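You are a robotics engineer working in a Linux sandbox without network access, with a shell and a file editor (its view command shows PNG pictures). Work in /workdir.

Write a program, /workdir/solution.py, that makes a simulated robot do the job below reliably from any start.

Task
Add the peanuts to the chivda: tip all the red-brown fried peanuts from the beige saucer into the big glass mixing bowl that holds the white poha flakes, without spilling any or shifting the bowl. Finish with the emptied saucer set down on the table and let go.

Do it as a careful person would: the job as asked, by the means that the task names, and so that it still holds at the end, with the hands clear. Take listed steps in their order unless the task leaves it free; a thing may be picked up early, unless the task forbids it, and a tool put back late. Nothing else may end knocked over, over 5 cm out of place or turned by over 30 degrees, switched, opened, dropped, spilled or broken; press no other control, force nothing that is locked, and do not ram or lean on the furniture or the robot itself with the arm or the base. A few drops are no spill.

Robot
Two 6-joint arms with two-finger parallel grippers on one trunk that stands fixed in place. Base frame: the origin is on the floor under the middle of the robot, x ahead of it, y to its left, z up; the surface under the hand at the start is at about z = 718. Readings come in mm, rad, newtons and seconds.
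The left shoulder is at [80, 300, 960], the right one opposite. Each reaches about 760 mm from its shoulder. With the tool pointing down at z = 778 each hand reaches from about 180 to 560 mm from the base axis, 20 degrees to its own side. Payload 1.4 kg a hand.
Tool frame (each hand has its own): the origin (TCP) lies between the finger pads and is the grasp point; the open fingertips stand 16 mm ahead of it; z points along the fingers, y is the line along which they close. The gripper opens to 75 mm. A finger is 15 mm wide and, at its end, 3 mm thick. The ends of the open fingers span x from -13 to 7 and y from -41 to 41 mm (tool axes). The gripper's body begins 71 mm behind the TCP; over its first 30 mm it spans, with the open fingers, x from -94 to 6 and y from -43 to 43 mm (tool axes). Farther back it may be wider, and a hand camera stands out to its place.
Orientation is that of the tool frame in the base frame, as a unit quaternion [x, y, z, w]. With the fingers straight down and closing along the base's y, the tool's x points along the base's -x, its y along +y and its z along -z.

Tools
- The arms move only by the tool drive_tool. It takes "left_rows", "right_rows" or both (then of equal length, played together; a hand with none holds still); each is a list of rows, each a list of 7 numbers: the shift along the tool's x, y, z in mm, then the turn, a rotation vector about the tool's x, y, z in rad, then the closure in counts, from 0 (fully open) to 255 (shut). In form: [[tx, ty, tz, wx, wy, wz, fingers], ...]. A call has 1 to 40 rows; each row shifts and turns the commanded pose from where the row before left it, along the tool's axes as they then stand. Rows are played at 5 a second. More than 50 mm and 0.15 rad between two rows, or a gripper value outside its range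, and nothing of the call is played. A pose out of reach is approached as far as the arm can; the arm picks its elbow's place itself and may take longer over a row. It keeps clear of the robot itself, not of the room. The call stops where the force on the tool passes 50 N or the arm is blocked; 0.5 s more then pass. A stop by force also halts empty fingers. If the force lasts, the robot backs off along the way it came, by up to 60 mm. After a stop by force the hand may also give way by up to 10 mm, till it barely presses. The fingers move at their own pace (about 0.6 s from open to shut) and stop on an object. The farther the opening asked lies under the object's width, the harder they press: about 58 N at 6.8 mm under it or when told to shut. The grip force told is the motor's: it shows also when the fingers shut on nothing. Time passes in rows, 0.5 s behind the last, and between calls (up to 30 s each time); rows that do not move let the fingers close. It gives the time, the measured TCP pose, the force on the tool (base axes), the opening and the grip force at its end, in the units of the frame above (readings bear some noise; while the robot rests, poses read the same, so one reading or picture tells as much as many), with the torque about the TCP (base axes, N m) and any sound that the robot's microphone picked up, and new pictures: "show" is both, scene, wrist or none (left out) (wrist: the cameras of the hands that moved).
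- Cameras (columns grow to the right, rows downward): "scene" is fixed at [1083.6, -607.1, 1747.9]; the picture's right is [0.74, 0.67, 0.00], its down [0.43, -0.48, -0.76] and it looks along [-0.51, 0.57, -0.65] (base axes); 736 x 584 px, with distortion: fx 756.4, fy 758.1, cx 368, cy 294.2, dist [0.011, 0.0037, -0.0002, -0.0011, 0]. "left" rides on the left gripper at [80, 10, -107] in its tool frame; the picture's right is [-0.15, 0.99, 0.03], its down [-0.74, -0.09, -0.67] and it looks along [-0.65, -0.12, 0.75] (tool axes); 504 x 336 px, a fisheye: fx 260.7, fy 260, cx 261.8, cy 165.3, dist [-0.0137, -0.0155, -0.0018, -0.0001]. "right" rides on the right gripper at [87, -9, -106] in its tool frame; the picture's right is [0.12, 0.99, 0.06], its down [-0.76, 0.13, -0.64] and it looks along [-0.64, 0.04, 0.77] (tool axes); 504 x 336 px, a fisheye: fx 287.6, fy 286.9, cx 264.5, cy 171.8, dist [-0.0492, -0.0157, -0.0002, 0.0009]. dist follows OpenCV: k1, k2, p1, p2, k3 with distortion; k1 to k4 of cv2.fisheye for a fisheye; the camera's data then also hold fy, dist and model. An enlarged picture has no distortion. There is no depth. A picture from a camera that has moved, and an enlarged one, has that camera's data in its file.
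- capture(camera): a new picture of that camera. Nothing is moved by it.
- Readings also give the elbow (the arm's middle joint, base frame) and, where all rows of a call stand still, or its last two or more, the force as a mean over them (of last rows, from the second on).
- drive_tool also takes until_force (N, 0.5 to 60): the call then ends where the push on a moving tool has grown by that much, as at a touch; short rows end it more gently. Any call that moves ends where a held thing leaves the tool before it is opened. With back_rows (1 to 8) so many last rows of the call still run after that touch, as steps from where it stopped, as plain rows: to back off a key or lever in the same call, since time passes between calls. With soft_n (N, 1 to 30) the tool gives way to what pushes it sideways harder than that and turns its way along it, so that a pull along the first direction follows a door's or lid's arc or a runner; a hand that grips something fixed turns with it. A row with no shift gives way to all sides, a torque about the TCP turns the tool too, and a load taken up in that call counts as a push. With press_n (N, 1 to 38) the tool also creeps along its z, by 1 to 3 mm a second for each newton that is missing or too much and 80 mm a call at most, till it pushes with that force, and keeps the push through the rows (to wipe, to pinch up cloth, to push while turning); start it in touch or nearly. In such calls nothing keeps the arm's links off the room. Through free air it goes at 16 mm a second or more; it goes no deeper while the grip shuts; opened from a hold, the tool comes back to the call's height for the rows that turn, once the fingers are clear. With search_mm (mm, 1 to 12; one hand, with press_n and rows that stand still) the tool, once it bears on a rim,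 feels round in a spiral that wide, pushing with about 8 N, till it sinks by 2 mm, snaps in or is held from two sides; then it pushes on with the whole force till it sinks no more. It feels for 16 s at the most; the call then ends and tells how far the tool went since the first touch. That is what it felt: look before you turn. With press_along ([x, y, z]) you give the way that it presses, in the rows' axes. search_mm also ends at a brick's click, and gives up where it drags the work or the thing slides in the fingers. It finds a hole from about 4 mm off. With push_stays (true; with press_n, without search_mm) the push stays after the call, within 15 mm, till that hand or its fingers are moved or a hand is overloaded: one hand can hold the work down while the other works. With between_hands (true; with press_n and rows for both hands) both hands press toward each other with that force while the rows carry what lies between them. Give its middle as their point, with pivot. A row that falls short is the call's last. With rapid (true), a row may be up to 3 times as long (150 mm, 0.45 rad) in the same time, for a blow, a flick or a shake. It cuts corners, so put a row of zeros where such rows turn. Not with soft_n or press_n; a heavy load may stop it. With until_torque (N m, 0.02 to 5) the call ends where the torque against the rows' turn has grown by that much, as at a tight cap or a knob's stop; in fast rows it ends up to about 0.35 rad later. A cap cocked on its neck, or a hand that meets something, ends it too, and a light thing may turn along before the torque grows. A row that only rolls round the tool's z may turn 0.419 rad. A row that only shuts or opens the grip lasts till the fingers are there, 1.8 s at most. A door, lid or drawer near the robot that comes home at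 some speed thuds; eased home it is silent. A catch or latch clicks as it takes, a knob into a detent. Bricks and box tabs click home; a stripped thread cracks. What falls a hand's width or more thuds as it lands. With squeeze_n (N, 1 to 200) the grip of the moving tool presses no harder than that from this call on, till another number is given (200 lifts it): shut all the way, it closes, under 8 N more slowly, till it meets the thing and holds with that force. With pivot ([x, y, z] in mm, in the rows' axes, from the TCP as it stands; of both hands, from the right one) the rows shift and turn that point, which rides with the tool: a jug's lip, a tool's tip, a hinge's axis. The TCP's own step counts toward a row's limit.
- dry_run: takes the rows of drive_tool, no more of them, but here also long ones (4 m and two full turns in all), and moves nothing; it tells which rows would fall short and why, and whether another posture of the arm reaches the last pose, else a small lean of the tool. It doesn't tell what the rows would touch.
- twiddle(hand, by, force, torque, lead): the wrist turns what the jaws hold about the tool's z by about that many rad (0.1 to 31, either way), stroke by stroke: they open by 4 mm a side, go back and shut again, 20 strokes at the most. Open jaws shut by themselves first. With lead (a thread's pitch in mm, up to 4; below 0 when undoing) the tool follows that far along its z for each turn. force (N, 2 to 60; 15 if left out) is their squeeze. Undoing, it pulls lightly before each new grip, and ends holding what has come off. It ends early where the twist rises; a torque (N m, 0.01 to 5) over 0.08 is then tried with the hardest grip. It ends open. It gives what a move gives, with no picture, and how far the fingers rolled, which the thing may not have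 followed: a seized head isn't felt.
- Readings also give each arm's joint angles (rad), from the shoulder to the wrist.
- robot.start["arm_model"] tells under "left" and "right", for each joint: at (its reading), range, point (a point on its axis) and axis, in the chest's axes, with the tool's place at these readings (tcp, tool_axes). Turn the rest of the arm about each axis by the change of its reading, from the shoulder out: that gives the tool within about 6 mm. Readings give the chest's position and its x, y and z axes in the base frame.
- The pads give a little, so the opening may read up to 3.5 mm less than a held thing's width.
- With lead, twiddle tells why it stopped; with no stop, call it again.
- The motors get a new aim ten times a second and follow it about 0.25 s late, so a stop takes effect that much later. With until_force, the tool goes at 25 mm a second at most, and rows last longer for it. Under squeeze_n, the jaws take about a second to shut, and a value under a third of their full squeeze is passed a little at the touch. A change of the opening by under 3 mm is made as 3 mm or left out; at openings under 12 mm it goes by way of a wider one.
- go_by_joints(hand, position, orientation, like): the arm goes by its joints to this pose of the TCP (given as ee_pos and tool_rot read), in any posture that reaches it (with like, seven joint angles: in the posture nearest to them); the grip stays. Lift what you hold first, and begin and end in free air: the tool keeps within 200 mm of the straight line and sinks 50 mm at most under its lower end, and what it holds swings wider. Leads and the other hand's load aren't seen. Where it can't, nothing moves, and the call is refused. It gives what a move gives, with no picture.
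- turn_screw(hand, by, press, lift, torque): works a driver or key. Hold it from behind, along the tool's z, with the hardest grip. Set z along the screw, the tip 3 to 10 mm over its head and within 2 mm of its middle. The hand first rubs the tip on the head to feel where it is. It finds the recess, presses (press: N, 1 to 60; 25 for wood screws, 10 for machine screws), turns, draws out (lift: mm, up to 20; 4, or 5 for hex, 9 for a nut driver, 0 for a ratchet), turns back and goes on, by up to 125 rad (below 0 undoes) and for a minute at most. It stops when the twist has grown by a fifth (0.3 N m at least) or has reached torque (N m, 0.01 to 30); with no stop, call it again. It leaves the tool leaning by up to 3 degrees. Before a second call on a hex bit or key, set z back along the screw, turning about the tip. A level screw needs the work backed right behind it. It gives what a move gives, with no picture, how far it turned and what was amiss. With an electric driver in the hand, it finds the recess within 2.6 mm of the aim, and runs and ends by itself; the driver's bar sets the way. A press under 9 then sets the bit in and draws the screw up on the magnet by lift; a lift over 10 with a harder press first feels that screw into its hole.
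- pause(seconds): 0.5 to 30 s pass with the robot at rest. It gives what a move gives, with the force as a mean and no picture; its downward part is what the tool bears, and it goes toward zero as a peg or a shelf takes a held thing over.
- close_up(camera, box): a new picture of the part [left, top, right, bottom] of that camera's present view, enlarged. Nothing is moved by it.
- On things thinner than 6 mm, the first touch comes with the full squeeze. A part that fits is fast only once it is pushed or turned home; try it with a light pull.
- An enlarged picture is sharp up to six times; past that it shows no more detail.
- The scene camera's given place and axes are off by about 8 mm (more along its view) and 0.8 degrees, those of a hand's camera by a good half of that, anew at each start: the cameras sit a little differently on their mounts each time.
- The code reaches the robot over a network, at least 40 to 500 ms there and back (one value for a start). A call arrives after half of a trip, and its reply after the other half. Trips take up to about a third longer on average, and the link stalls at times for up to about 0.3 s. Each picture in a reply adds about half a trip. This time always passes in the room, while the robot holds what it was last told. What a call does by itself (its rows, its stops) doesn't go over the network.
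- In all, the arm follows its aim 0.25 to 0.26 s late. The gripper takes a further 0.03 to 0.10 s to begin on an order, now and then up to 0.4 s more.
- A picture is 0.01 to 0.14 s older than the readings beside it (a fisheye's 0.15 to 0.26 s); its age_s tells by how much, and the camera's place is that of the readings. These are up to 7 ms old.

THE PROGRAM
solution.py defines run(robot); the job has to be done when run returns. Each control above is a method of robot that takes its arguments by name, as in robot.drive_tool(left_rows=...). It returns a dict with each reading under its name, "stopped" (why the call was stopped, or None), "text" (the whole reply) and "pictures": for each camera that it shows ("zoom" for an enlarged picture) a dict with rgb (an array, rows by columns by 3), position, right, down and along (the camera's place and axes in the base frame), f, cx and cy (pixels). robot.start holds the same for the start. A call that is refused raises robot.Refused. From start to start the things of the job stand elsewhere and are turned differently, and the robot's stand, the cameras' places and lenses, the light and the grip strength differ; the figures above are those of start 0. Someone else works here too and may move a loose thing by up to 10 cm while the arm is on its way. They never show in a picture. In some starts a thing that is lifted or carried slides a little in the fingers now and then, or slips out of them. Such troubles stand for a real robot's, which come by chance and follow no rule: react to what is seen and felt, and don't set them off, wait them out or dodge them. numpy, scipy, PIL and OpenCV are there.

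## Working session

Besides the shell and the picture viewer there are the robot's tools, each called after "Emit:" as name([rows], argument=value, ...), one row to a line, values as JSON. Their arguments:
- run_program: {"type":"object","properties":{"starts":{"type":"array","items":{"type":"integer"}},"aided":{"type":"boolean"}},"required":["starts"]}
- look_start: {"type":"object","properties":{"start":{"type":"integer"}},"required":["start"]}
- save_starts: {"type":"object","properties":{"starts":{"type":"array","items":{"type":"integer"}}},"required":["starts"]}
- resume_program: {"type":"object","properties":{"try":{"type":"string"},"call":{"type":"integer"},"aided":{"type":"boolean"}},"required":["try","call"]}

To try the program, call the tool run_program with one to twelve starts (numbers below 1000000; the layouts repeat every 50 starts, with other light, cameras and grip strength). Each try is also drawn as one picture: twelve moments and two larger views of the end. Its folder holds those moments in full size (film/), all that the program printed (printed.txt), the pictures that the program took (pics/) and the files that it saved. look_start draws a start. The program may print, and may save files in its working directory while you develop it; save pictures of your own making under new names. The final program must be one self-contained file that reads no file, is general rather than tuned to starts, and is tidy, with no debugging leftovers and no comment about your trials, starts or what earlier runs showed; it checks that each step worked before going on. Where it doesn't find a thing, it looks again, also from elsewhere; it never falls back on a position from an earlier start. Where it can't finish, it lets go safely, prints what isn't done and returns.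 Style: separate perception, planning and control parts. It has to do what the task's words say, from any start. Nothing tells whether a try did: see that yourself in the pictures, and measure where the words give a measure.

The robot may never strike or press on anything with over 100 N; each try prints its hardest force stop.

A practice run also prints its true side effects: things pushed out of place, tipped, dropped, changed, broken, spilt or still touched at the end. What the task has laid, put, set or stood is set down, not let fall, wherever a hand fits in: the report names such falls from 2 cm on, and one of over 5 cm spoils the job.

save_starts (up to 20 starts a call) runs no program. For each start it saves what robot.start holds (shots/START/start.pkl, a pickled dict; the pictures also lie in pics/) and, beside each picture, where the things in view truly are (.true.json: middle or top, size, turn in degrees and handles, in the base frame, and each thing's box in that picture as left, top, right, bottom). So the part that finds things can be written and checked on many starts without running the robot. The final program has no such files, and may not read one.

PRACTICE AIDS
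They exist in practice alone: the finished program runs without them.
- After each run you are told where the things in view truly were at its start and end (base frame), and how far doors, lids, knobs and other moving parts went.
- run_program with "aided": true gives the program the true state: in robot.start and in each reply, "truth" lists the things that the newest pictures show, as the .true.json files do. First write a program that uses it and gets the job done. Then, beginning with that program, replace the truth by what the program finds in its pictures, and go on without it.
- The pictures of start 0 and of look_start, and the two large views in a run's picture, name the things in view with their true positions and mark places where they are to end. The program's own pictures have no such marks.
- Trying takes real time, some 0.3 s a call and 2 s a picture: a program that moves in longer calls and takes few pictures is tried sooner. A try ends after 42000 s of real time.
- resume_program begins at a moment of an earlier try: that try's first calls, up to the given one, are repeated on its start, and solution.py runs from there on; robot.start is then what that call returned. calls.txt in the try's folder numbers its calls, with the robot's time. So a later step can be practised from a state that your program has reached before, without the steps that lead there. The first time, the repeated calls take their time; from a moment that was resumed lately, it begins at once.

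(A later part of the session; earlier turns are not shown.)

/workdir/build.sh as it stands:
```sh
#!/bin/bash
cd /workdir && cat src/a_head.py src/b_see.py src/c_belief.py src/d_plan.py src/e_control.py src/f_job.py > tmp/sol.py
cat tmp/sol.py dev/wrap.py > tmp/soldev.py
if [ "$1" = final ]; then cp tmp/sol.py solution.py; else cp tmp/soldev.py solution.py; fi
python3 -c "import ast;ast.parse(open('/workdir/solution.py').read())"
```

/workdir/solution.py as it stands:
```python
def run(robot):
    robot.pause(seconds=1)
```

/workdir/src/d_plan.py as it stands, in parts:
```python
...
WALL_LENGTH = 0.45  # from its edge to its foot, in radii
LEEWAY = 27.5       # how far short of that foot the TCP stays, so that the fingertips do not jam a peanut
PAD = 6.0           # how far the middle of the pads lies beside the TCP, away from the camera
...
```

View /workdir/tmp/m0.png

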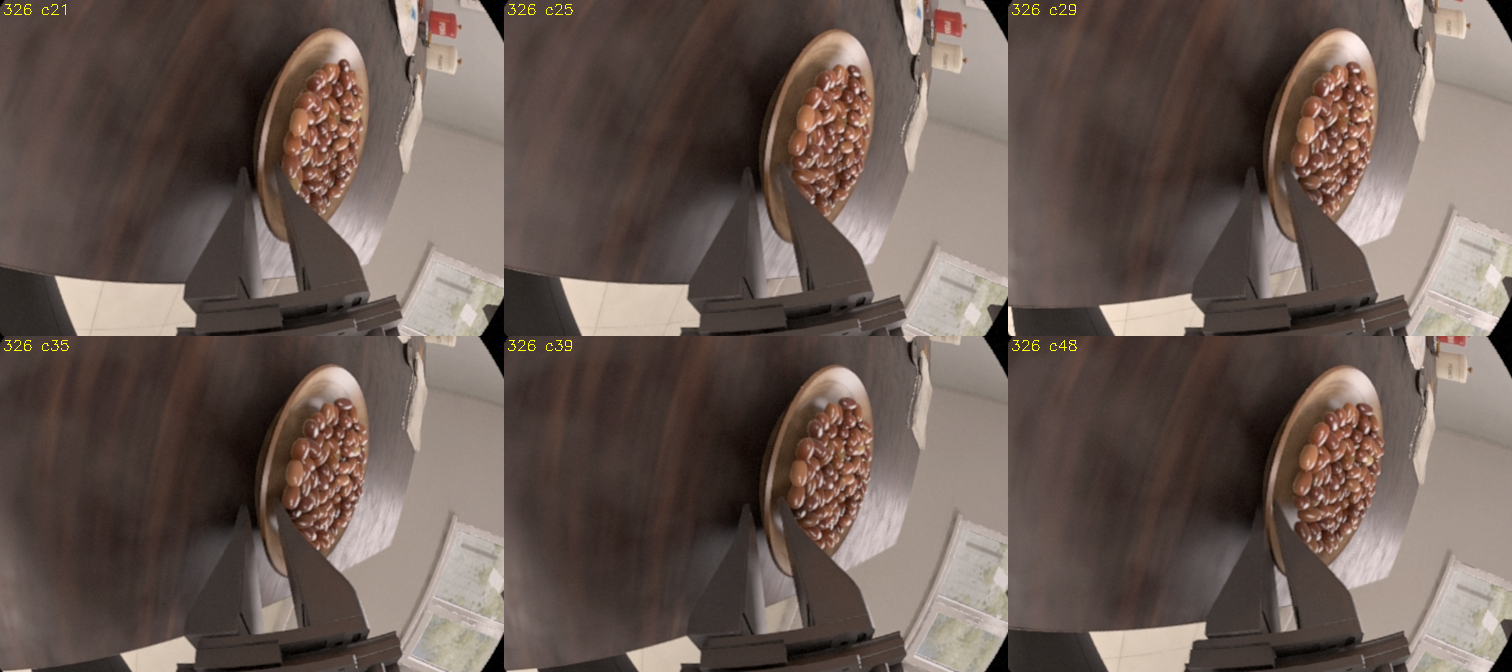

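```bash
cd /workdir && sed -i 's/^LEEWAY = 27.5 /LEEWAY = 30.0 /' src/d_plan.py && grep -n LEEWAY src/d_plan.py && cat src/b_see.py src/c_belief.py
```

```text
7:LEEWAY = 30.0       # how far short of that foot the TCP stays, so that the fingertips do not jam a peanut
41:    return Hold(side, rot @ [radius, 0, 0] - [PAD, side * INSET, WALL_LENGTH * radius - LEEWAY], rot)
# ======================================================================================
# Perception
# ======================================================================================

SAUCER, BOWL = "saucer", "bowl"
HANDS = ("left", "right")
USUAL_TABLE = 785.0
USUAL_RADIUS = {SAUCER: 71.0, BOWL: 85.5}    # the bowl's is that of the middle of its rim's bead
HEIGHT = {SAUCER: 0.38, BOWL: 1.26}          # of the rim over the table, in radii (the bowl is on a board)
BEAD = 0.038                                 # half the thickness of the bowl's rim, in radii

# The saucer's outside from top to foot: radius and depth, in radii of its rim.
PROFILE = ((0.965, 0), (0.995, 0.035), (0.83, 0.21), (0.64, 0.38))

# The outline of a shut finger, as the hand's camera sees it, in the tool frame; and how far off that camera may be.
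FINGER_OUTLINE = np.array([[7, 20.1, -45], [7, 9.4, -20], [7, 5.2, -5], [7, 2.3, 14.3], [7, 0, 14.3],
                           [-8.8, 0, 14.3], [-19.4, 0, 0], [-37.6, 0, -30]])
CAMERA_DOUBT = 3.5

# A traced rim: its circle, the parameters of that, rays to its edge (camera axes), the share of the whole
# rim that was found, and the share of its visible part.
Sighting = namedtuple("Sighting", "circle x rays share clarity")


class View:
    """A picture with its camera."""

    def __init__(self, picture):
        self.rgb = cv2.GaussianBlur(np.asarray(picture["rgb"], np.float32), (0, 0), 0.6)
        self.hidden = np.zeros(self.rgb.shape[:2], np.uint8)
        self.position = np.array(picture["position"], float)
        self.rot = turn(rotvec_of(np.column_stack([picture[axis] for axis in ("right", "down", "along")])))
        self.focal = np.array([picture["f"], picture.get("fy", picture["f"])], float)
        self.middle = np.array([picture["cx"], picture["cy"]], float)
        self.fisheye = picture.get("model") == "fisheye"
        self.dist = np.array(picture.get("dist", np.zeros(5)), float)

    def seen_from(self, position, rot):
        view = copy(self)
        view.position, view.rot = position, rot
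        return view

    def project(self, points):
        """Pixels of the points, and which of them lie in the picture."""
        x, y, z = np.moveaxis((points - self.position) @ self.rot, -1, 0)
        off = np.hypot(x, y) + 1e-9
        angle = np.arctan2(off, z)
        if self.fisheye:
            scale = angle * np.polyval([*self.dist[3::-1], 1], np.minimum(angle, 1.3) ** 2) / off
            x, y = x * scale, y * scale
        else:
            k1, k2, p1, p2, k3 = self.dist
            x, y = x / np.maximum(z, 1), y / np.maximum(z, 1)
            r2 = np.minimum(x * x + y * y, 1)
            scale = 1 + r2 * (k1 + r2 * (k2 + r2 * k3))
            x, y = (x * scale + 2 * p1 * x * y + p2 * (r2 + 2 * x * x),
                    y * scale + 2 * p2 * x * y + p1 * (r2 + 2 * y * y))
        pixels = np.clip(np.stack([x, y], -1) * self.focal + self.middle, -5000, 5000).astype(np.float32)
        inside = np.all((pixels > 1) & (pixels < np.array(self.rgb.shape[1::-1]) - 2), -1) & (angle < 1.05)
        return pixels, inside

    def outline(self, points):
        """Mask of the pixels that the convex hull of the points covers."""
        hull = cv2.convexHull(self.project(points)[0].round().astype(np.int32))
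        return cv2.fillConvexPoly(np.zeros_like(self.hidden), hull, 1)

    def without(self, points):
        """This view, less what the body with these corners hides."""
        view = copy(self)
        view.hidden = self.hidden | self.outline(points)
        return view

    def colours(self, points):
        """Colours at a grid of points, and which of them can be seen."""
        pixels, inside = self.project(points)
        return (cv2.remap(self.rgb, pixels, None, cv2.INTER_LINEAR, borderMode=cv2.BORDER_REPLICATE),
                inside & (cv2.remap(self.hidden, pixels, None, cv2.INTER_NEAREST) == 0))


def without_fingers(view, tool, opening):
    corners = np.array([[x, opening / 2 + y, z] for z, xs, ys in ((15, (-12, 7), (-1, 4)), (-71, (-45, 7), (-1, 30)))
                        for x in xs for y in ys])
    return view.without(placed(tool, corners)).without(placed(tool, corners * [1, -1, 1]))


def without_arm(view, chain, q):
    ball = unit(np.array([[x, y, z] for x in (-1, 0, 1) for y in (-1, 0, 1) for z in (-1, 0, 1)], float))
    links, hand = chain.links(q), placed(chain.pose(q), HAND_BALLS[:, :3])[:, None] + HAND_BALLS[:, 3:, None] * ball
    for part in [links[i:i + 2, None] + 42 * ball for i in range(3)] + [hand[2:-3], hand[-3:]]:
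        view = view.without(part.reshape(-1, 3))
    return view


def tones(rgb):
    """Log brightness and warmth. Their differences depend little on exposure and colour cast."""
    log = np.log(rgb + 12)
    return log.mean(-1), log[..., 0] - log[..., 2]


def likeness(view, kind, circle):
    """How well the colours inside, on and outside a circle fit this vessel's rim, from 0 to 1."""
    shares = (0.84, 0.9, 0.95, 0.975, 1.0, 1.025, 1.05, 1.15, 1.25)
    spokes = circle_points(circle, 72) - circle.centre
    rgb, seen = view.colours(circle.centre + np.multiply.outer(shares, spokes))
    if seen[4].mean() < 0.3:
        return 0.0
    light, warm = tones(rgb[:, seen[4]])
    inner, on, outer = warm[:2].mean(0), warm[2:7].min(0), warm[7:].mean(0)
    if kind == SAUCER:
        # A beige wall: somewhat warmer than the table around it, and no darker.
        return (ramp(np.percentile(inner - outer, 35), 0.03, 0.14) * ramp(np.median(inner - outer), 0.8, 0.55)
                * ramp(np.median(light[:2] - light[7:]), -0.25, 0.05))
    # A colourless rim, through which and around which the wooden board shows.
    return ramp(np.percentile(inner - on, 60), 0.03, 0.15) * ramp(np.percentile(outer - on, 75), 0.03, 0.15)


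def edge_field(rgb, blur):
    """Edges as complex numbers: their size (up to 1) is the edge's strength, their angle twice its direction."""
    tensor = sum(((cv2.Scharr(a, -1, 1, 0) + 1j * cv2.Scharr(a, -1, 0, 1)) / 32) ** 2 for a in tones(rgb))
    real, imag, size = (cv2.GaussianBlur(a, (0, 0), blur) for a in (tensor.real, tensor.imag, abs(tensor)))
    return ((real + 1j * imag) / (size + 0.04 ** 2)).astype(np.complex64)


def ring_scores(rgb, seen, radii):
    """For each radius and centre in a top view: how much of that ring runs along edges."""
    field = edge_field(rgb, 1.0) * seen
    pad = int(max(radii)) + 3
    shape = [fft.next_fast_len(n + 2 * pad) for n in field.shape]
    spectrum = fft.fft2(field, shape)
    grid = np.arange(-pad, pad + 1)
    grid = grid[None] + 1j * grid[:, None]
    scores = []
    for radius in radii:
        weight = np.clip(1 - abs(abs(grid) - radius), 0, 1)
        kernel = (weight / weight.sum() * np.exp(-2j * np.angle(grid))).astype(np.complex64)
        full = fft.ifft2(spectrum * fft.fft2(kernel, shape)).real
        scores.append(full[pad:pad + field.shape[0], pad:pad + field.shape[1]])
    return np.array(scores)


def find_rings(view, kind, guess, span, cell=2.5):
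    """Level circles within span of a guessed one that may be this vessel's rim, the likeliest first."""
    radii = guess.radius * np.arange(0.79, 1.25, 0.03)
    grid = np.arange(-span - 1.5 * guess.radius, span + 1.5 * guess.radius, cell)
    points = guess.centre + np.stack(np.broadcast_arrays(grid[None], grid[:, None], 0), -1)
    rgb, seen = view.colours(points)
    if seen.sum() < 400:
        return []
    rows, columns = np.flatnonzero(seen.any(1)), np.flatnonzero(seen.any(0))
    part = np.s_[max(rows[0] - 15, 0):rows[-1] + 15, max(columns[0] - 15, 0):columns[-1] + 15]
    scores = ring_scores(rgb[part], seen[part], radii / cell)
    peaks = np.argwhere((scores == maximum_filter(scores, (3, 5, 5))) & (scores > 0.2))
    found = []
    for i, y, x in peaks[np.argsort(-scores[tuple(peaks.T)])][:150]:
        circle = Circle(points[part][y, x], UP, radii[i])
        found.append((scores[i, y, x] * likeness(view, kind, circle), circle))
    return [circle for score, circle in sorted(found, key=lambda item: -item[0]) if score > 0.18][:5]


def rim_response(kind, rgb, step, radius, grain):
    """How much each sample of colour profiles that run outward across a rim looks like that rim."""
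    def smoothed(a, width, order=0):
        return gaussian_filter1d(a, width / step, axis=1, order=order, mode="nearest")

    def shifted(a, distance):
        return a[:, np.clip(np.arange(a.shape[1]) + int(round(distance / step)), 0, a.shape[1] - 1)]

    change = smoothed(rgb, grain, order=1) * (2.5 * grain / step) / (smoothed(rgb, 4 * grain) + 12)
    light, warm = change.mean(-1), change[..., 0] - change[..., 2]
    if kind == SAUCER:
        edge = np.maximum(-light, 0.5 * light) + np.maximum(-2 * warm, 0.7 * warm)
        return edge / (edge + 0.5)
    edge = np.hypot(light, warm)
    edge = edge / (edge + 0.25)
    half = BEAD * radius
    warmth = smoothed(tones(rgb)[1], 0.4 * half)
    dip = (shifted(warmth, 1.8 * half) + shifted(warmth, -1.8 * half)) / 2 - warmth
    return 0.6 * np.sqrt(shifted(edge, half) * shifted(edge, -half)) + 0.4 * np.tanh(dip / 0.25)


def rim_misses(rays, origin, circle):
    """Angle by which each ray from the origin passes outside a circle."""
    centre, normal, radius = circle.centre - origin, circle.normal, circle.radius
    height, slant = centre @ normal, rays @ normal
    offset = height * rays - slant[:, None] * centre
    outward = unit(offset)
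    gradient = height * outward - (outward @ centre + radius * np.sign(slant))[:, None] * normal
    return (norm(offset) - radius * abs(slant)) / norm(gradient)


def circles_near(guess, lean):
    """The family of circles around a guess, by five parameters of about unit size."""
    a, b = plane_axes(guess.normal)
    return lambda x: Circle(guess.centre + 25 * x[:3], unit(guess.normal + lean * (x[3] * a + x[4] * b)), guess.radius)


def trace_rim(view, kind, family, x, reach):
    """Fits a circle of a family to the rim in a picture, beginning at x, within about reach of it."""
    first = family(x)
    grain = max(0.6, 0.7 * norm(first.centre - view.position) / view.focal[0])
    tolerance = max(1.0, grain) * (1.0 if kind == SAUCER else 1.3)
    step = 0.25
    for width in np.geomspace(reach, 2.5, 4 if reach < 15 else 6):
        points = circle_points(family(x)) - view.position
        across = unit(np.cross(np.roll(points, -1, 0) - np.roll(points, 1, 0), points))
        across *= np.sign(np.sum(across * (points - points.mean(0))))
        offsets = np.arange(-width - 8, width + 8, step)
        samples = points[:, None] + offsets[:, None] * across[:, None]
        rgb, seen = view.colours(samples + view.position)
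        visible = seen[:, len(offsets) // 2]
        response = rim_response(kind, rgb, step, first.radius, grain) * seen
        nearness = (1 - 0.3 * (offsets / width) ** 2) * (abs(offsets) <= width)
        best = np.arange(len(points)), np.argmax(gaussian_filter1d(response, 1.0, axis=0, mode="wrap") * nearness, 1)
        clear = (response[best] > 0.27) & visible
        if clear.sum() < 20:
            return Sighting(first, x, np.zeros((0, 3)), 0.0, 0.0)
        rays, ranges = unit(samples[best][clear]), norm(points[clear])
        weights = ranges / max(0.6 * tolerance, width / 4)
        x = least_squares(lambda x: np.r_[np.arcsinh(rim_misses(rays, view.position, family(x)) * weights), x],
                          x, max_nfev=25).x
    good = abs(rim_misses(rays, view.position, family(x))) * ranges < tolerance
    return Sighting(family(x), x, rays[good] @ view.rot, good.sum() / len(points), good.sum() / visible.sum())


def search_rim(view, kind, guess, span, lean):
    """Sightings of a vessel within span of a guess, the best first. The camera may be off by about lean."""
    found = []
    tips = [(0, 0), (1, 0), (-1, 0), (0, 1), (0, -1)] if lean > 0.05 else [(0, 0)]
    for tip in tips:
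        error = turn([tip[0] * lean, tip[1] * lean, 0])
        for ring in find_rings(view.seen_from(view.position, error @ view.rot), kind, guess, span):
            ring = Circle(view.position + (ring.centre - view.position) @ error, UP @ error, ring.radius)
            sighting = trace_rim(view, kind, circles_near(ring, lean), np.zeros(5), 9)
            like = likeness(view, kind, sighting.circle)
            if sighting.share > 0.45 and sighting.clarity > 0.65 and like > 0.4:
                found.append((sighting.share * sighting.clarity * like, sighting))
        if any(score > 0.7 for score, _ in found):
            break
    return [sighting for _, sighting in sorted(found, key=lambda item: -item[0])]


def saucer_shell(radius, count=24):
    """Points on the saucer's outside, in its own frame: first those of its rim."""
    return np.concatenate([circle_points(Circle(-depth * radius * UP, UP, share * radius), count)
                           for share, depth in PROFILE])


def as_complex(pixels):
    return pixels[..., 0] + 1j * pixels[..., 1]


def fit_outline(view, outlines, count):
    """Finds count parameters, of about unit size, at which an outline runs along the picture's edges.

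    outlines gives for rows of parameters their points in the picture and the unit normals there.
    Also tells how much of the outline runs along edges, for the parameters found and for zeros.
    """
    def scores(x):
        spots, normals = outlines(x)
        along = map_coordinates(field, [spots.imag, spots.real], order=1) / normals ** 2
        return along.real.clip(0).mean(1) - 0.004 * norm(x) ** 2

    edges = edge_field(view.rgb, 0.7) * (view.hidden == 0)
    random = np.random.default_rng(0)
    best = zeros = np.zeros((1, count))
    for spread, blur in ((1.3, 3.0), (0.6, 2.0), (0.35, 1.4), (0.2, 1.0), (0.12, 0.7), (0.06, 0.7)):
        field = gaussian_filter(edges, blur) * max(blur / 1.5, 1)
        x = np.r_[best, zeros, best[np.arange(700) % len(best)] + spread * random.normal(size=(700, count))]
        best = x[np.argsort(-scores(x))[:20]]
    return best[0], *scores(np.r_[best[:1], zeros])


def trace_fingers(view, tool, opening):
    """How far a hand's camera lies from its given place (tool axes), by the outline of the open fingers."""
    def outlines(x):
        spots, ahead = as_complex(view.project(placed(tool, points[:, None] - CAMERA_DOUBT * x[:, None]))[0])
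        return spots, 1j * np.exp(1j * np.angle(ahead - spots))

    points = np.concatenate([np.linspace(a, b, int(norm(b - a) / 2.5) + 1, endpoint=False)
                             for a, b in zip(FINGER_OUTLINE, FINGER_OUTLINE[1:])]) + [0, opening / 2, 0]
    points = np.stack([(points[:-1] + points[1:]) / 2, points[1:]])
    points = np.concatenate([points, points * [1, -1, 1]], 1)
    x, score, _ = fit_outline(view, outlines, 3)
    return CAMERA_DOUBT * x if score > 0.35 else None


def trace_held(view, tool, hold, radius, doubt):
    """The saucer's pose in the fingers, where it may have shifted and turned by about doubt from the given hold."""
    def holds(x):
        swing = turn(x[..., 3:] * doubt[3:])
        return swing @ hold.centre + x[..., :3] * doubt[:3], swing @ hold.rot

    def outlines(x):
        centre, rot = holds(x)
        pixels, _ = view.project(placed((placed(tool, centre), tool[1] @ rot), saucer_shell(radius, 48)))
        points = as_complex(pixels)
        rim = points[:, :48]
        outward = np.exp(1j * np.angle(1j * (np.roll(rim, 1, 1) - np.roll(rim, -1, 1)))).astype(np.complex64)
        outward *= np.sign(((rim - rim.mean(1, keepdims=True)) / outward).real)
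        reach = np.stack([outward.real, outward.imag], -1) @ np.swapaxes(pixels, 1, 2)
        return np.hstack([rim, np.take_along_axis(points, reach.argmax(-1), 1)]), np.tile(outward, 2)

    x, new, old = fit_outline(view, outlines, 6)
    if new < old + 0.05:
        return hold
    centre, rot = holds(x)
    return hold._replace(centre=centre, rot=turn_onto(hold.rot[:, 2], rot[:, 2]) @ hold.rot)


def peanut_area(view, saucer):
    """Area (mm2) of the patches inside the saucer's rim that are much redder than the rest of it."""
    inside = (view.outline(circle_points(saucer._replace(radius=0.9 * saucer.radius))) > 0) & (view.hidden == 0)
    redness = np.log(cv2.GaussianBlur(view.rgb, (0, 0), 1.2) + 12) @ [1, -1.5, 0.5]
    patches = (inside & (redness > np.percentile(redness[inside], 30) + 0.12)).astype(np.uint8)
    patches = cv2.morphologyEx(patches, cv2.MORPH_OPEN, np.ones((5, 5), np.uint8))
    return patches.sum() * (norm(saucer.centre - view.position) / view.focal[0]) ** 2


Shot = namedtuple("Shot", "camera view joints")


class Belief:
    """Kalman filter over both rims (x, y, z, radius) and the errors of the cameras and the arms."""

    SCENE_ERRORS = [10.0] * 3 + [0.7 * DEG] * 3
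    ARM_ERRORS = {"zero": np.array([1, 1.2, 1.5, 3, 3, 3]) * DEG, "shift": [8.0, 5.0, 5.0], "tilt": [0.8 * DEG] * 2,
                  "camera": [CAMERA_DOUBT] * 3 + [0.35 * DEG] * 3,
                  "play": np.array([0.25, 0.2, 0.25, 0.35, 0.35, 0.35]) * DEG}
    EDGE_ERROR = 3.0        # of one traced point; generous, since neighbours err alike
    GATE = 25.0

    def __init__(self, chains):
        self.chains, self.known = chains, set()
        blocks = {SAUCER: [1e3, 1e3, 3, 2.5], BOWL: [1e3, 1e3, 9, 3], "scene": self.SCENE_ERRORS}
        blocks.update({(hand, part): sigma for hand in HANDS for part, sigma in self.ARM_ERRORS.items()})
        ends = np.cumsum([len(sigma) for sigma in blocks.values()])
        self.at = {key: np.arange(end - len(sigma), end) for (key, sigma), end in zip(blocks.items(), ends)}
        self.x, table = np.zeros(ends[-1]), np.zeros(ends[-1])
        for kind, radius in USUAL_RADIUS.items():
            self.x[self.at[kind][2:]] = USUAL_TABLE + HEIGHT[kind] * radius, radius
            table[self.at[kind][2]] = 35.0
        scale = 0.06 * self.x
        self.cov = np.diag(np.concatenate(list(blocks.values())) ** 2) + np.outer(scale, scale) + np.outer(table, table)

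    def circle(self, kind, x=None):
        state = (self.x if x is None else x)[self.at[kind]]
        return Circle(state[:3], UP, state[3])

    def table(self):
        """The table's height, taken on the safe side."""
        saucer, z = self.circle(SAUCER), self.at[SAUCER][2]
        return saucer.centre[2] - HEIGHT[SAUCER] * saucer.radius + 1.5 * np.sqrt(self.cov[z, z])

    def chain(self, hand, x=None):
        """The arm as it truly stands for given joint readings."""
        zero, play, shift, tilt = ((self.x if x is None else x)[self.at[hand, part]]
                                   for part in ("zero", "play", "shift", "tilt"))
        return self.chains[hand].corrected(zero + play, shift, tilt)

    def view(self, shot, x=None):
        """A shot's view from where its camera truly is."""
        x = self.x if x is None else x
        position, rot = shot.view.position, shot.view.rot
        if shot.camera == "scene":
            error = x[self.at["scene"]]
            return shot.view.seen_from(position + error[:3], turn(error[3:]) @ rot)
        error = x[self.at[shot.camera, "camera"]]
        read, true = self.chains[shot.camera].pose(shot.joints), self.chain(shot.camera, x).pose(shot.joints)
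        return shot.view.seen_from(true[0] + true[1] @ ((position - read[0]) @ read[1] + error[:3]),
                                   true[1] @ turn(error[3:]) @ read[1].T @ rot)

    def arm_moved(self, hand, change):
        """The play in the joints is taken up anew as they turn."""
        play = self.at[hand, "play"]
        keep = np.ones(len(self.x))
        keep[play] = 0.8 * np.exp(-norm(change) / 0.5)
        self.x, self.cov = self.x * keep, self.cov * np.outer(keep, keep)
        self.cov[play, play] += (1 - keep[play] ** 2) * self.ARM_ERRORS["play"] ** 2

    def touched(self, kind):
        place = self.at[kind][:2]
        self.cov[place, place] += 3.0 ** 2

    def released(self, kind, position):
        """A vessel has come down somewhere under this position, on the table or on something low."""
        place = self.at[kind][:3]
        self.x[place[:2]] = position[:2]
        self.cov[place, place] += np.square([40.0, 40.0, 10.0])

    def calibrate(self, shot, opening):
        """Learns where a hand's camera sits from the open fingers in its picture."""
        tool = self.chains[shot.camera].pose(shot.joints)
        shift = trace_fingers(shot.view, tool, opening)
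        if shift is None:
            return
        lever = FINGER_OUTLINE.mean(0) * [1, 0, 1] - (shot.view.position - tool[0]) @ tool[1]
        terms = np.zeros((3, len(self.x)))
        terms[:, self.at[shot.camera, "camera"]] = np.hstack([np.eye(3), np.cross(np.eye(3), lever).T])
        self.x, self.cov = kalman(self.x, self.cov, terms, shift - terms @ self.x, [0.6, 0.4, 1.0])

    def fused(self, kind, shot, sighting, drift):
        """(surprise, state, covariance) after a sighting, if the vessel may have moved by about drift."""
        place = self.at[kind][:2]
        keys = ["scene"] if shot.camera == "scene" else [(shot.camera, part) for part in self.ARM_ERRORS]
        used = np.concatenate([self.at[key] for key in [kind] + keys])
        cov, x = self.cov.copy(), self.x.copy()
        cov[place, place] += drift ** 2
        if drift:
            x[place] = sighting.circle.centre[:2]
        weight = norm(sighting.circle.centre - shot.view.position) / self.EDGE_ERROR

        def misses(x, circle=None):
            view = self.view(shot, x)
            return rim_misses(sighting.rays @ view.rot.T, view.position, circle or self.circle(kind, x)) * weight

        own = misses(self.x, sighting.circle)
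        for _ in range(4):
            error = misses(x)
            jacobian = np.zeros((len(error), len(x)))
            jacobian[:, used] = np.transpose([misses(x + step) - error for step in np.eye(len(x))[used] / 1e4]) * 1e4
            inverse = np.linalg.inv(jacobian @ cov @ jacobian.T + np.eye(len(error)))
            news = jacobian @ (x - self.x) - error
            gain = cov @ jacobian.T @ inverse
            x = self.x + gain @ news
        rest = np.eye(len(x)) - gain @ jacobian
        return news @ inverse @ news - own @ own, x, rest @ cov @ rest.T + gain @ gain.T

    def absorb(self, kind, shot, sightings):
        """Takes in the sighting that best fits the vessel, where it was or moved along the table, if any does."""
        options = []
        for sighting in sightings:
            for drift in (0.0, 60.0) if kind in self.known else (60.0,):
                surprise, x, cov = self.fused(kind, shot, sighting, drift)
                reach = min(norm((self.circle(kind, x).centre - chain.base)[:2]) for chain in self.chains.values())
                if surprise < self.GATE and reach < 950:
                    options.append((surprise + 12 * bool(drift) - 30 * sighting.share * sighting.clarity ** 2, x, cov))
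        if options:
            _, self.x, self.cov = min(options, key=lambda option: option[0])
            self.known.add(kind)
        return bool(options)

    @staticmethod
    def convincing(view, kind, sighting):
        if sighting.clarity > 0.85:
            return sighting.share > 0.16
        return sighting.clarity > 0.65 and sighting.share > 0.3 and likeness(view, kind, sighting.circle) > 0.15

    def locate(self, kind, shot):
        """Looks for a standing vessel in a shot. Tells whether it was seen."""
        view, guess = self.view(shot), self.circle(kind)
        lean = 0.015
        if shot.camera != "scene":
            wrist = self.at[shot.camera, "zero"][3:]
            lean = 0.03 + np.sqrt(self.cov[wrist, wrist].mean())
            return self.absorb(kind, shot, search_rim(view, kind, guess, 1200, lean))
        sightings = [trace_rim(view, kind, circles_near(guess, lean), np.zeros(5), 9)]
        if sightings[0].clarity < 0.9 or sightings[0].share < 0.45:
            sightings += search_rim(view, kind, guess, 160, lean)
        return self.absorb(kind, shot, [s for s in sightings if self.convincing(view, kind, s)])
```

```bash
cd /workdir && ./build.sh final && python3 -m pyflakes solution.py 2>&1 | head; grep -n -i -E "truth|pickle|open\(|debug|start [0-9]" solution.py; wc -l solution.py; cp -r src src_088
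```

```text
python3.13: No module named pyflakes
1384 solution.py
```

Emit:
run_program(starts=[330,331,332,333,334,335,336,337,338,339,340,341])

```text
start 330: the program ran to its end; ended at 184 s after 95 calls; force stops 0; side effects: spilled 29 ml or g; spilled 29 ml, and the words allow no drop; something was spilt; picture: runs/088_start330/film.png
truly, at the start (base frame, mm): saucer of fried peanuts middle [347.0, -120.0, 729.0], turned -179.0 degrees; glass mixing bowl middle [673.0, 118.0, 779.0], turned -132.0 degrees; teaspoon middle [534.0, -369.0, 723.0], turned -14.0 degrees; saucer of chana dal middle [530.0, 403.0, 726.0], turned -58.0 degrees; spoon middle [570.0, -310.0, 724.0], turned 2.0 degrees; napkin middle [533.0, -500.0, 718.0], its own corners [[443.0, -399.0, 716.0], [442.0, -405.0, 718.0], [449.0, -403.0, 719.0], [453.0, -401.0, 720.0]], 26% lying open; flowered plate middle [594.0, -146.0, 727.0], turned -65.0 degrees; steel snack bowl middle [524.0, 554.0, 736.0], turned -116.0 degrees; salt cup middle [682.0, -370.0, 727.0], turned -118.0 degrees; turmeric cup middle [678.0, -455.0, 727.0], turned -52.0 degrees; round wooden board middle [652.0, 109.0, 728.0], turned -93.0 degrees; steel snack bowl middle [679.0, 500.0, 736.0], turned -40.0 degrees; openwork place mat middle [672.0, 110.0, 717.0], turned -93.0 degrees; kitchen scale tare button middle [507.0, 652.0, 734.0], slid to -0.0 (shut 0.0, open 2.0); artificial fir tree middle [775.0, 252.0, 792.0], turned -93.0 degrees; artificial spider plant middle [745.0, -95.0, 809.0], turned -93.0 degrees
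truly, at the end (base frame, mm): saucer of fried peanuts middle [426.0, -124.0, 729.0], turned 173.0 degrees; glass mixing bowl middle [673.0, 118.0, 779.0], turned -132.0 degrees; saucer of chana dal middle [530.0, 403.0, 726.0], turned -58.0 degrees; napkin middle [533.0, -500.0, 718.0], its own corners [[443.0, -399.0, 716.0], [442.0, -405.0, 718.0], [449.0, -403.0, 719.0], [453.0, -401.0, 720.0]], 26% lying open
truly, parts that move: kitchen scale tare button slides from 0 (shut) to 2 (open) mm: -0 at the start, -0 to -0 on the way, -0 at the end
Setback: the right arm was stopped: stopped in row 18 (right hand): the held thing left the tool; the commanded pose is now the measured one
Done: the saucer was tipped out over the bowl and stands empty on the table.
The saucer slipped out of the fingers on the way; peanuts may have been spilt.

start 331: the program ran to its end; ended at 155 s after 71 calls; force stops 0; side effects: none; picture: runs/088_start331/film.png
truly, at the start (base frame, mm): saucer of fried peanuts middle [312.0, -212.0, 743.0], turned -62.0 degrees; glass mixing bowl middle [665.0, 36.0, 793.0], turned -87.0 degrees; saucer of chana dal middle [519.0, 388.0, 740.0], turned -60.0 degrees; spoon middle [537.0, -347.0, 737.0], turned 16.0 degrees; teaspoon middle [553.0, -407.0, 736.0], turned -3.0 degrees; flowered plate middle [597.0, -184.0, 740.0], turned -61.0 degrees; steel snack bowl middle [517.0, 534.0, 749.0], turned -63.0 degrees; napkin middle [560.0, -545.0, 731.0], its own corners [[462.0, -450.0, 730.0], [461.0, -456.0, 731.0], [469.0, -454.0, 732.0], [472.0, -451.0, 733.0]], 26% lying open; salt cup middle [678.0, -398.0, 740.0], turned -52.0 degrees; steel snack bowl middle [648.0, 483.0, 749.0], turned -69.0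 degrees; round wooden board middle [638.0, 78.0, 741.0], turned -89.0 degrees; chilli cup middle [722.0, -253.0, 740.0], turned -47.0 degrees; kitchen scale tare button middle [465.0, 637.0, 747.0], slid to -0.0 (shut 0.0, open 2.0); artificial fir tree middle [753.0, 232.0, 811.0], turned -89.0 degrees; openwork place mat middle [659.0, 81.0, 730.0], turned -89.0 degrees; artificial spider plant middle [746.0, -121.0, 824.0], turned -89.0 degrees
truly, at the end (base frame, mm): saucer of fried peanuts middle [314.0, -208.0, 743.0], turned -69.0 degrees; glass mixing bowl middle [665.0, 36.0, 793.0], turned -87.0 degrees
truly, parts that move: kitchen scale tare button slides from 0 (shut) to 2 (open) mm: -0 at the start, -0 to -0 on the way, -0 at the end
Done: the saucer was tipped out over the bowl and stands empty on the table.

start 332: the program ran to its end; ended at 172 s after 79 calls; force stops 0; side effects: none; picture: runs/088_start332/film.png
truly, at the start (base frame, mm): saucer of fried peanuts middle [461.0, -287.0, 861.0], turned 148.0 degrees; glass mixing bowl middle [798.0, -175.0, 919.0], turned -77.0 degrees; steel snack bowl middle [637.0, 328.0, 869.0], turned -122.0 degrees; saucer of chana dal middle [689.0, 188.0, 858.0], turned -109.0 degrees; kitchen scale tare button middle [650.0, 498.0, 866.0], slid to -0.0 (shut 0.0, open 2.0); steel snack bowl middle [786.0, 324.0, 869.0], turned -91.0 degrees; flowered plate middle [711.0, -443.0, 859.0], turned -68.0 degrees; kitchen scale middle [748.0, 547.0, 856.0], turned -96.0 degrees; spoon middle [589.0, -588.0, 855.0], turned -23.0 degrees
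truly, at the end (base frame, mm): saucer of fried peanuts middle [465.0, -281.0, 861.0], turned 151.0 degrees; glass mixing bowl middle [798.0, -175.0, 919.0], turned -77.0 degrees; steel snack bowl middle [637.0, 328.0, 869.0], turned -122.0 degrees
truly, parts that move: kitchen scale tare button slides from 0 (shut) to 2 (open) mm: -0 at the start, -0 to -0 on the way, -0 at the end
Done: the saucer was tipped out over the bowl and stands empty on the table.

start 333: the program ran to its end; ended at 135 s after 67 calls; force stops 0; side effects: none; picture: runs/088_start333/film.png
truly, at the start (base frame, mm): saucer of fried peanuts middle [392.0, 36.0, 858.0], turned 73.0 degrees; glass mixing bowl middle [804.0, 289.0, 915.0], turned -175.0 degrees; teaspoon middle [664.0, -218.0, 851.0], turned -4.0 degrees; napkin middle [703.0, -358.0, 845.0], its own corners [[595.0, -254.0, 844.0], [595.0, -261.0, 845.0], [603.0, -259.0, 846.0], [607.0, -256.0, 848.0]], 26% lying open; spoon middle [654.0, -122.0, 852.0], turned -6.0 degrees; round wooden board middle [786.0, 321.0, 857.0], turned -89.0 degrees; saucer of chana dal middle [649.0, 612.0, 855.0], turned -49.0 degrees; openwork place mat middle [808.0, 325.0, 844.0], turned -89.0 degrees; flowered plate middle [742.0, 35.0, 856.0], turned -61.0 degrees
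truly, at the end (base frame, mm): saucer of fried peanuts middle [390.0, 34.0, 858.0], turned 69.0 degrees; glass mixing bowl middle [804.0, 289.0, 915.0], turned -175.0 degrees; teaspoon middle [664.0, -218.0, 851.0], turned -4.0 degrees; napkin middle [703.0, -358.0, 845.0], its own corners [[595.0, -254.0, 844.0], [595.0, -261.0, 845.0], [603.0, -259.0, 846.0], [607.0, -256.0, 848.0]], 26% lying open
Done: the saucer was tipped out over the bowl and stands empty on the table.

start 334: the program ran to its end; ended at 153 s after 78 calls; force stops 0; side effects: none; picture: runs/088_start334/film.png
truly, at the start (base frame, mm): saucer of fried peanuts middle [43.0, -690.0, 856.0], turned 86.0 degrees; glass mixing bowl middle [189.0, -988.0, 913.0], turned -122.0 degrees
truly, at the end (base frame, mm): saucer of fried peanuts middle [51.0, -696.0, 856.0], turned 85.0 degrees; glass mixing bowl middle [189.0, -988.0, 913.0], turned -122.0 degrees
Done: the saucer was tipped out over the bowl and stands empty on the table.

start 335: the program ran to its end; ended at 147 s after 65 calls; force stops 0; side effects: none; picture: runs/088_start335/film.png
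truly, at the start (base frame, mm): saucer of fried peanuts middle [408.0, -58.0, 709.0], turned -144.0 degrees; glass mixing bowl middle [728.0, 13.0, 757.0], turned -65.0 degrees; spoon middle [548.0, -374.0, 704.0], turned -1.0 degrees; steel snack bowl middle [561.0, 422.0, 715.0], turned -68.0 degrees; saucer of chana dal middle [613.0, 287.0, 706.0], turned -91.0 degrees; flowered plate middle [642.0, -227.0, 707.0], turned -66.0 degrees; teaspoon middle [596.0, -436.0, 703.0], turned -16.0 degrees; kitchen scale tare button middle [596.0, 546.0, 713.0], slid to -0.0 (shut 0.0, open 2.0); napkin middle [577.0, -571.0, 697.0], its own corners [[491.0, -471.0, 696.0], [490.0, -477.0, 697.0], [497.0, -475.0, 698.0], [500.0, -473.0, 700.0]], 26% lying open; steel snack bowl middle [752.0, 415.0, 715.0], turned -123.0 degrees; salt cup middle [742.0, -469.0, 706.0], turned -74.0 degrees; artificial spider plant middle [791.0, -180.0, 788.0], turned -94.0 degrees; sugar cup middle [781.0, -383.0, 708.0], turned -108.0 degrees; turmeric cup middle [710.0, -559.0, 706.0], turned -41.0 degrees; chilli cup middle [805.0, -304.0, 706.0], turned -83.0 degrees; kitchen scale middle [676.0, 595.0, 704.0], turned -91.0 degrees
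truly, at the end (base frame, mm): saucer of fried peanuts middle [408.0, -63.0, 709.0], turned -129.0 degrees; glass mixing bowl middle [728.0, 13.0, 757.0], turned -65.0 degrees
truly, parts that move: kitchen scale tare button slides from 0 (shut) to 2 (open) mm: -0 at the start, -0 to -0 on the way, -0 at the end
Done: the saucer was tipped out over the bowl and stands empty on the table.

start 336: the program ran to its end; ended at 157 s after 73 calls; force stops 0; side effects: none; picture: runs/088_start336/film.png
truly, at the start (base frame, mm): saucer of fried peanuts middle [402.0, -68.0, 816.0], turned -71.0 degrees; glass mixing bowl middle [787.0, 59.0, 872.0], turned -46.0 degrees; saucer of chana dal middle [651.0, 370.0, 813.0], turned -110.0 degrees; steel snack bowl middle [590.0, 511.0, 824.0], turned -129.0 degrees; flowered plate middle [733.0, -238.0, 814.0], turned -60.0 degrees; teaspoon middle [667.0, -470.0, 809.0], turned -14.0 degrees; spoon middle [715.0, -409.0, 811.0], turned 7.0 degrees; kitchen scale tare button middle [548.0, 652.0, 821.0], slid to -0.0 (shut 0.0, open 2.0); steel snack bowl middle [761.0, 479.0, 824.0], turned -69.0 degrees
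truly, at the end (base frame, mm): saucer of fried peanuts middle [403.0, -68.0, 816.0], turned -68.0 degrees; glass mixing bowl middle [787.0, 59.0, 872.0], turned -46.0 degrees
truly, parts that move: kitchen scale tare button slides from 0 (shut) to 2 (open) mm: -0 at the start, -0 to -0 on the way, -0 at the end
Done: the saucer was tipped out over the bowl and stands empty on the table.

start 337: the program ran to its end; ended at 245 s after 126 calls; force stops 0; side effects: spilled 17 ml or g; spilled 17 ml, and the words allow no drop; something was spilt; picture: runs/088_start337/film.png
truly, at the start (base frame, mm): saucer of fried peanuts middle [405.0, -47.0, 736.0], turned 157.0 degrees; glass mixing bowl middle [715.0, 158.0, 786.0], turned -110.0 degrees; spoon middle [616.0, -249.0, 730.0], turned 15.0 degrees; teaspoon middle [637.0, -304.0, 729.0], turned -2.0 degrees; napkin middle [647.0, -442.0, 724.0], its own corners [[548.0, -349.0, 723.0], [548.0, -355.0, 724.0], [555.0, -353.0, 725.0], [558.0, -350.0, 726.0]], 26% lying open; saucer of chana dal middle [659.0, 473.0, 733.0], turned -70.0 degrees; steel snack bowl middle [540.0, 585.0, 742.0], turned -99.0 degrees; round wooden board middle [713.0, 177.0, 734.0], turned -88.0 degrees; flowered plate middle [677.0, -83.0, 734.0], turned -60.0 degrees; openwork place mat middle [733.0, 180.0, 723.0], turned -88.0 degrees; kitchen scale tare button middle [528.0, 695.0, 740.0], slid to -0.0 (shut 0.0, open 2.0); salt cup middle [803.0, -292.0, 733.0], turned -46.0 degrees; steel snack bowl middle [685.0, 606.0, 742.0], turned -88.0 degrees; artificial fir tree middle [823.0, 331.0, 799.0], turned -88.0 degrees; chilli cup middle [794.0, -167.0, 733.0], turned -96.0 degrees
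truly, at the end (base frame, mm): saucer of fried peanuts middle [476.0, 123.0, 736.0], turned 167.0 degrees; glass mixing bowl middle [715.0, 158.0, 786.0], turned -110.0 degrees
truly, parts that move: kitchen scale tare button slides from 0 (shut) to 2 (open) mm: -0 at the start, -0 to -0 on the way, -0 at the end
Setback: the left arm was stopped: stopped in row 18 (left hand): the held thing left the tool; the commanded pose is now the measured one
Setback: the left arm was stopped: stopped in row 13 (left hand): the held thing left the tool; the commanded pose is now the measured one
Done: the saucer was tipped out over the bowl and stands empty on the table.
The saucer slipped out of the fingers on the way; peanuts may have been spilt.

start 338: the program ran to its end; ended at 188 s after 83 calls; force stops 0; side effects: none; picture: runs/088_start338/film.png
truly, at the start (base frame, mm): saucer of fried peanuts middle [380.0, -249.0, 783.0], turned -72.0 degrees; glass mixing bowl middle [702.0, 71.0, 835.0], turned -3.0 degrees; spoon middle [576.0, -320.0, 778.0], turned -19.0 degrees; saucer of chana dal middle [604.0, 357.0, 780.0], turned -57.0 degrees; teaspoon middle [569.0, -401.0, 776.0], turned -3.0 degrees; steel snack bowl middle [559.0, 516.0, 790.0], turned -70.0 degrees; flowered plate middle [650.0, -189.0, 781.0], turned -64.0 degrees; napkin middle [593.0, -551.0, 771.0], its own corners [[499.0, -449.0, 770.0], [499.0, -455.0, 771.0], [506.0, -454.0, 772.0], [510.0, -451.0, 773.0]], 26% lying open; kitchen scale tare button middle [547.0, 625.0, 787.0], slid to -0.0 (shut 0.0, open 2.0); steel snack bowl middle [715.0, 495.0, 790.0], turned -86.0 degrees; round wooden board middle [706.0, 73.0, 782.0], turned -92.0 degrees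; salt cup middle [779.0, -400.0, 780.0], turned -143.0 degrees; openwork place mat middle [727.0, 75.0, 770.0], turned -92.0 degrees; artificial spider plant middle [804.0, -133.0, 864.0], turned -92.0 degrees; chilli cup middle [817.0, -265.0, 780.0], turned -63.0 degrees; artificial fir tree middle [829.0, 222.0, 852.0], turned -92.0 degrees
truly, at the end (base frame, mm): saucer of fried peanuts middle [379.0, -247.0, 783.0], turned -76.0 degrees; glass mixing bowl middle [702.0, 71.0, 835.0], turned -3.0 degrees
truly, parts that move: kitchen scale tare button slides from 0 (shut) to 2 (open) mm: -0 at the start, -0 to -0 on the way, -0 at the end
Done: the saucer was tipped out over the bowl and stands empty on the table.

start 339: the program ran to its end; ended at 165 s after 90 calls; force stops 0; side effects: none; picture: runs/088_start339/film.png
truly, at the start (base frame, mm): saucer of fried peanuts middle [429.0, -82.0, 820.0], turned -20.0 degrees; glass mixing bowl middle [733.0, -6.0, 876.0], turned -11.0 degrees; saucer of chana dal middle [595.0, 320.0, 816.0], turned -94.0 degrees; steel snack bowl middle [543.0, 492.0, 827.0], turned -53.0 degrees; flowered plate middle [665.0, -266.0, 817.0], turned -63.0 degrees; spoon middle [621.0, -429.0, 813.0], turned -1.0 degrees; teaspoon middle [577.0, -531.0, 811.0], turned 1.0 degrees; steel snack bowl middle [679.0, 495.0, 827.0], turned -141.0 degrees; kitchen scale tare button middle [565.0, 613.0, 825.0], slid to -0.0 (shut 0.0, open 2.0); salt cup middle [782.0, -465.0, 817.0], turned -69.0 degrees; napkin middle [609.0, -665.0, 806.0], its own corners [[504.0, -555.0, 805.0], [503.0, -562.0, 806.0], [511.0, -560.0, 807.0], [515.0, -557.0, 809.0]], 26% lying open; artificial spider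 plant middle [833.0, -203.0, 910.0], turned -91.0 degrees; round wooden board middle [722.0, 24.0, 818.0], turned -91.0 degrees
truly, at the end (base frame, mm): saucer of fried peanuts middle [430.0, -78.0, 820.0], turned -27.0 degrees; glass mixing bowl middle [733.0, -6.0, 876.0], turned -11.0 degrees; steel snack bowl middle [543.0, 492.0, 827.0], turned -53.0 degrees; teaspoon middle [577.0, -531.0, 811.0], turned 1.0 degrees; spoon middle [621.0, -429.0, 813.0], turned -1.0 degrees; flowered plate middle [665.0, -266.0, 817.0], turned -63.0 degrees
truly, parts that move: kitchen scale tare button slides from 0 (shut) to 2 (open) mm: -0 at the start, -0 to -0 on the way, -0 at the end
Done: the saucer was tipped out over the bowl and stands empty on the table.

start 340: the program ran to its end; ended at 163 s after 74 calls; force stops 0; side effects: none; picture: runs/088_start340/film.png
truly, at the start (base frame, mm): saucer of fried peanuts middle [388.0, -46.0, 755.0], turned -40.0 degrees; glass mixing bowl middle [676.0, 143.0, 806.0], turned 10.0 degrees; spoon middle [568.0, -265.0, 750.0], turned 13.0 degrees; saucer of chana dal middle [568.0, 436.0, 752.0], turned -71.0 degrees; teaspoon middle [625.0, -319.0, 748.0], turned 26.0 degrees; napkin middle [613.0, -456.0, 743.0], its own corners [[515.0, -363.0, 742.0], [515.0, -369.0, 743.0], [522.0, -367.0, 744.0], [525.0, -364.0, 745.0]], 26% lying open; flowered plate middle [644.0, -99.0, 753.0], turned -60.0 degrees; round wooden board middle [681.0, 160.0, 754.0], turned -88.0 degrees; steel snack bowl middle [512.0, 604.0, 762.0], turned -105.0 degrees; openwork place mat middle [701.0, 163.0, 742.0], turned -88.0 degrees; steel snack bowl middle [659.0, 565.0, 762.0], turned -64.0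 degrees; salt cup middle [768.0, -235.0, 752.0], turned -139.0 degrees; artificial fir tree middle [791.0, 313.0, 821.0], turned -88.0 degrees; turmeric cup middle [764.0, -436.0, 752.0], turned -147.0 degrees; kitchen scale tare button middle [507.0, 709.0, 759.0], slid to -0.0 (shut 0.0, open 2.0)
truly, at the end (base frame, mm): saucer of fried peanuts middle [382.0, -50.0, 755.0], turned -36.0 degrees; glass mixing bowl middle [676.0, 143.0, 806.0], turned 10.0 degrees; saucer of chana dal middle [568.0, 436.0, 752.0], turned -71.0 degrees
truly, parts that move: kitchen scale tare button slides from 0 (shut) to 2 (open) mm: -0 at the start, -0 to -0 on the way, -0 at the end
Done: the saucer was tipped out over the bowl and stands empty on the table.

start 341: the program ran to its end; ended at 167 s after 75 calls; force stops 0; side effects: none; picture: runs/088_start341/film.png
truly, at the start (base frame, mm): saucer of fried peanuts middle [447.0, 45.0, 737.0], turned 13.0 degrees; glass mixing bowl middle [709.0, 195.0, 787.0], turned -2.0 degrees; saucer of chana dal middle [499.0, 480.0, 734.0], turned -46.0 degrees; napkin middle [649.0, -401.0, 725.0], its own corners [[545.0, -315.0, 724.0], [545.0, -321.0, 725.0], [552.0, -318.0, 726.0], [555.0, -315.0, 728.0]], 26% lying open; teaspoon middle [652.0, -275.0, 730.0], turned 0.0 degrees; round wooden board middle [678.0, 217.0, 735.0], turned -85.0 degrees; openwork place mat middle [698.0, 221.0, 724.0], turned -85.0 degrees; spoon middle [680.0, -176.0, 732.0], turned 17.0 degrees; steel snack bowl middle [501.0, 620.0, 743.0], turned -66.0 degrees; flowered plate middle [657.0, -44.0, 735.0], turned -57.0 degrees; salt cup middle [766.0, -228.0, 734.0], turned -106.0 degrees; artificial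 fir tree middle [778.0, 376.0, 805.0], turned -85.0 degrees; turmeric cup middle [792.0, -356.0, 734.0], turned -134.0 degrees; steel snack bowl middle [639.0, 627.0, 743.0], turned -83.0 degrees
truly, at the end (base frame, mm): saucer of fried peanuts middle [439.0, 49.0, 737.0], turned 13.0 degrees; glass mixing bowl middle [709.0, 195.0, 787.0], turned -2.0 degrees; saucer of chana dal middle [499.0, 480.0, 734.0], turned -46.0 degrees
Done: the saucer was tipped out over the bowl and stands empty on the table.
```

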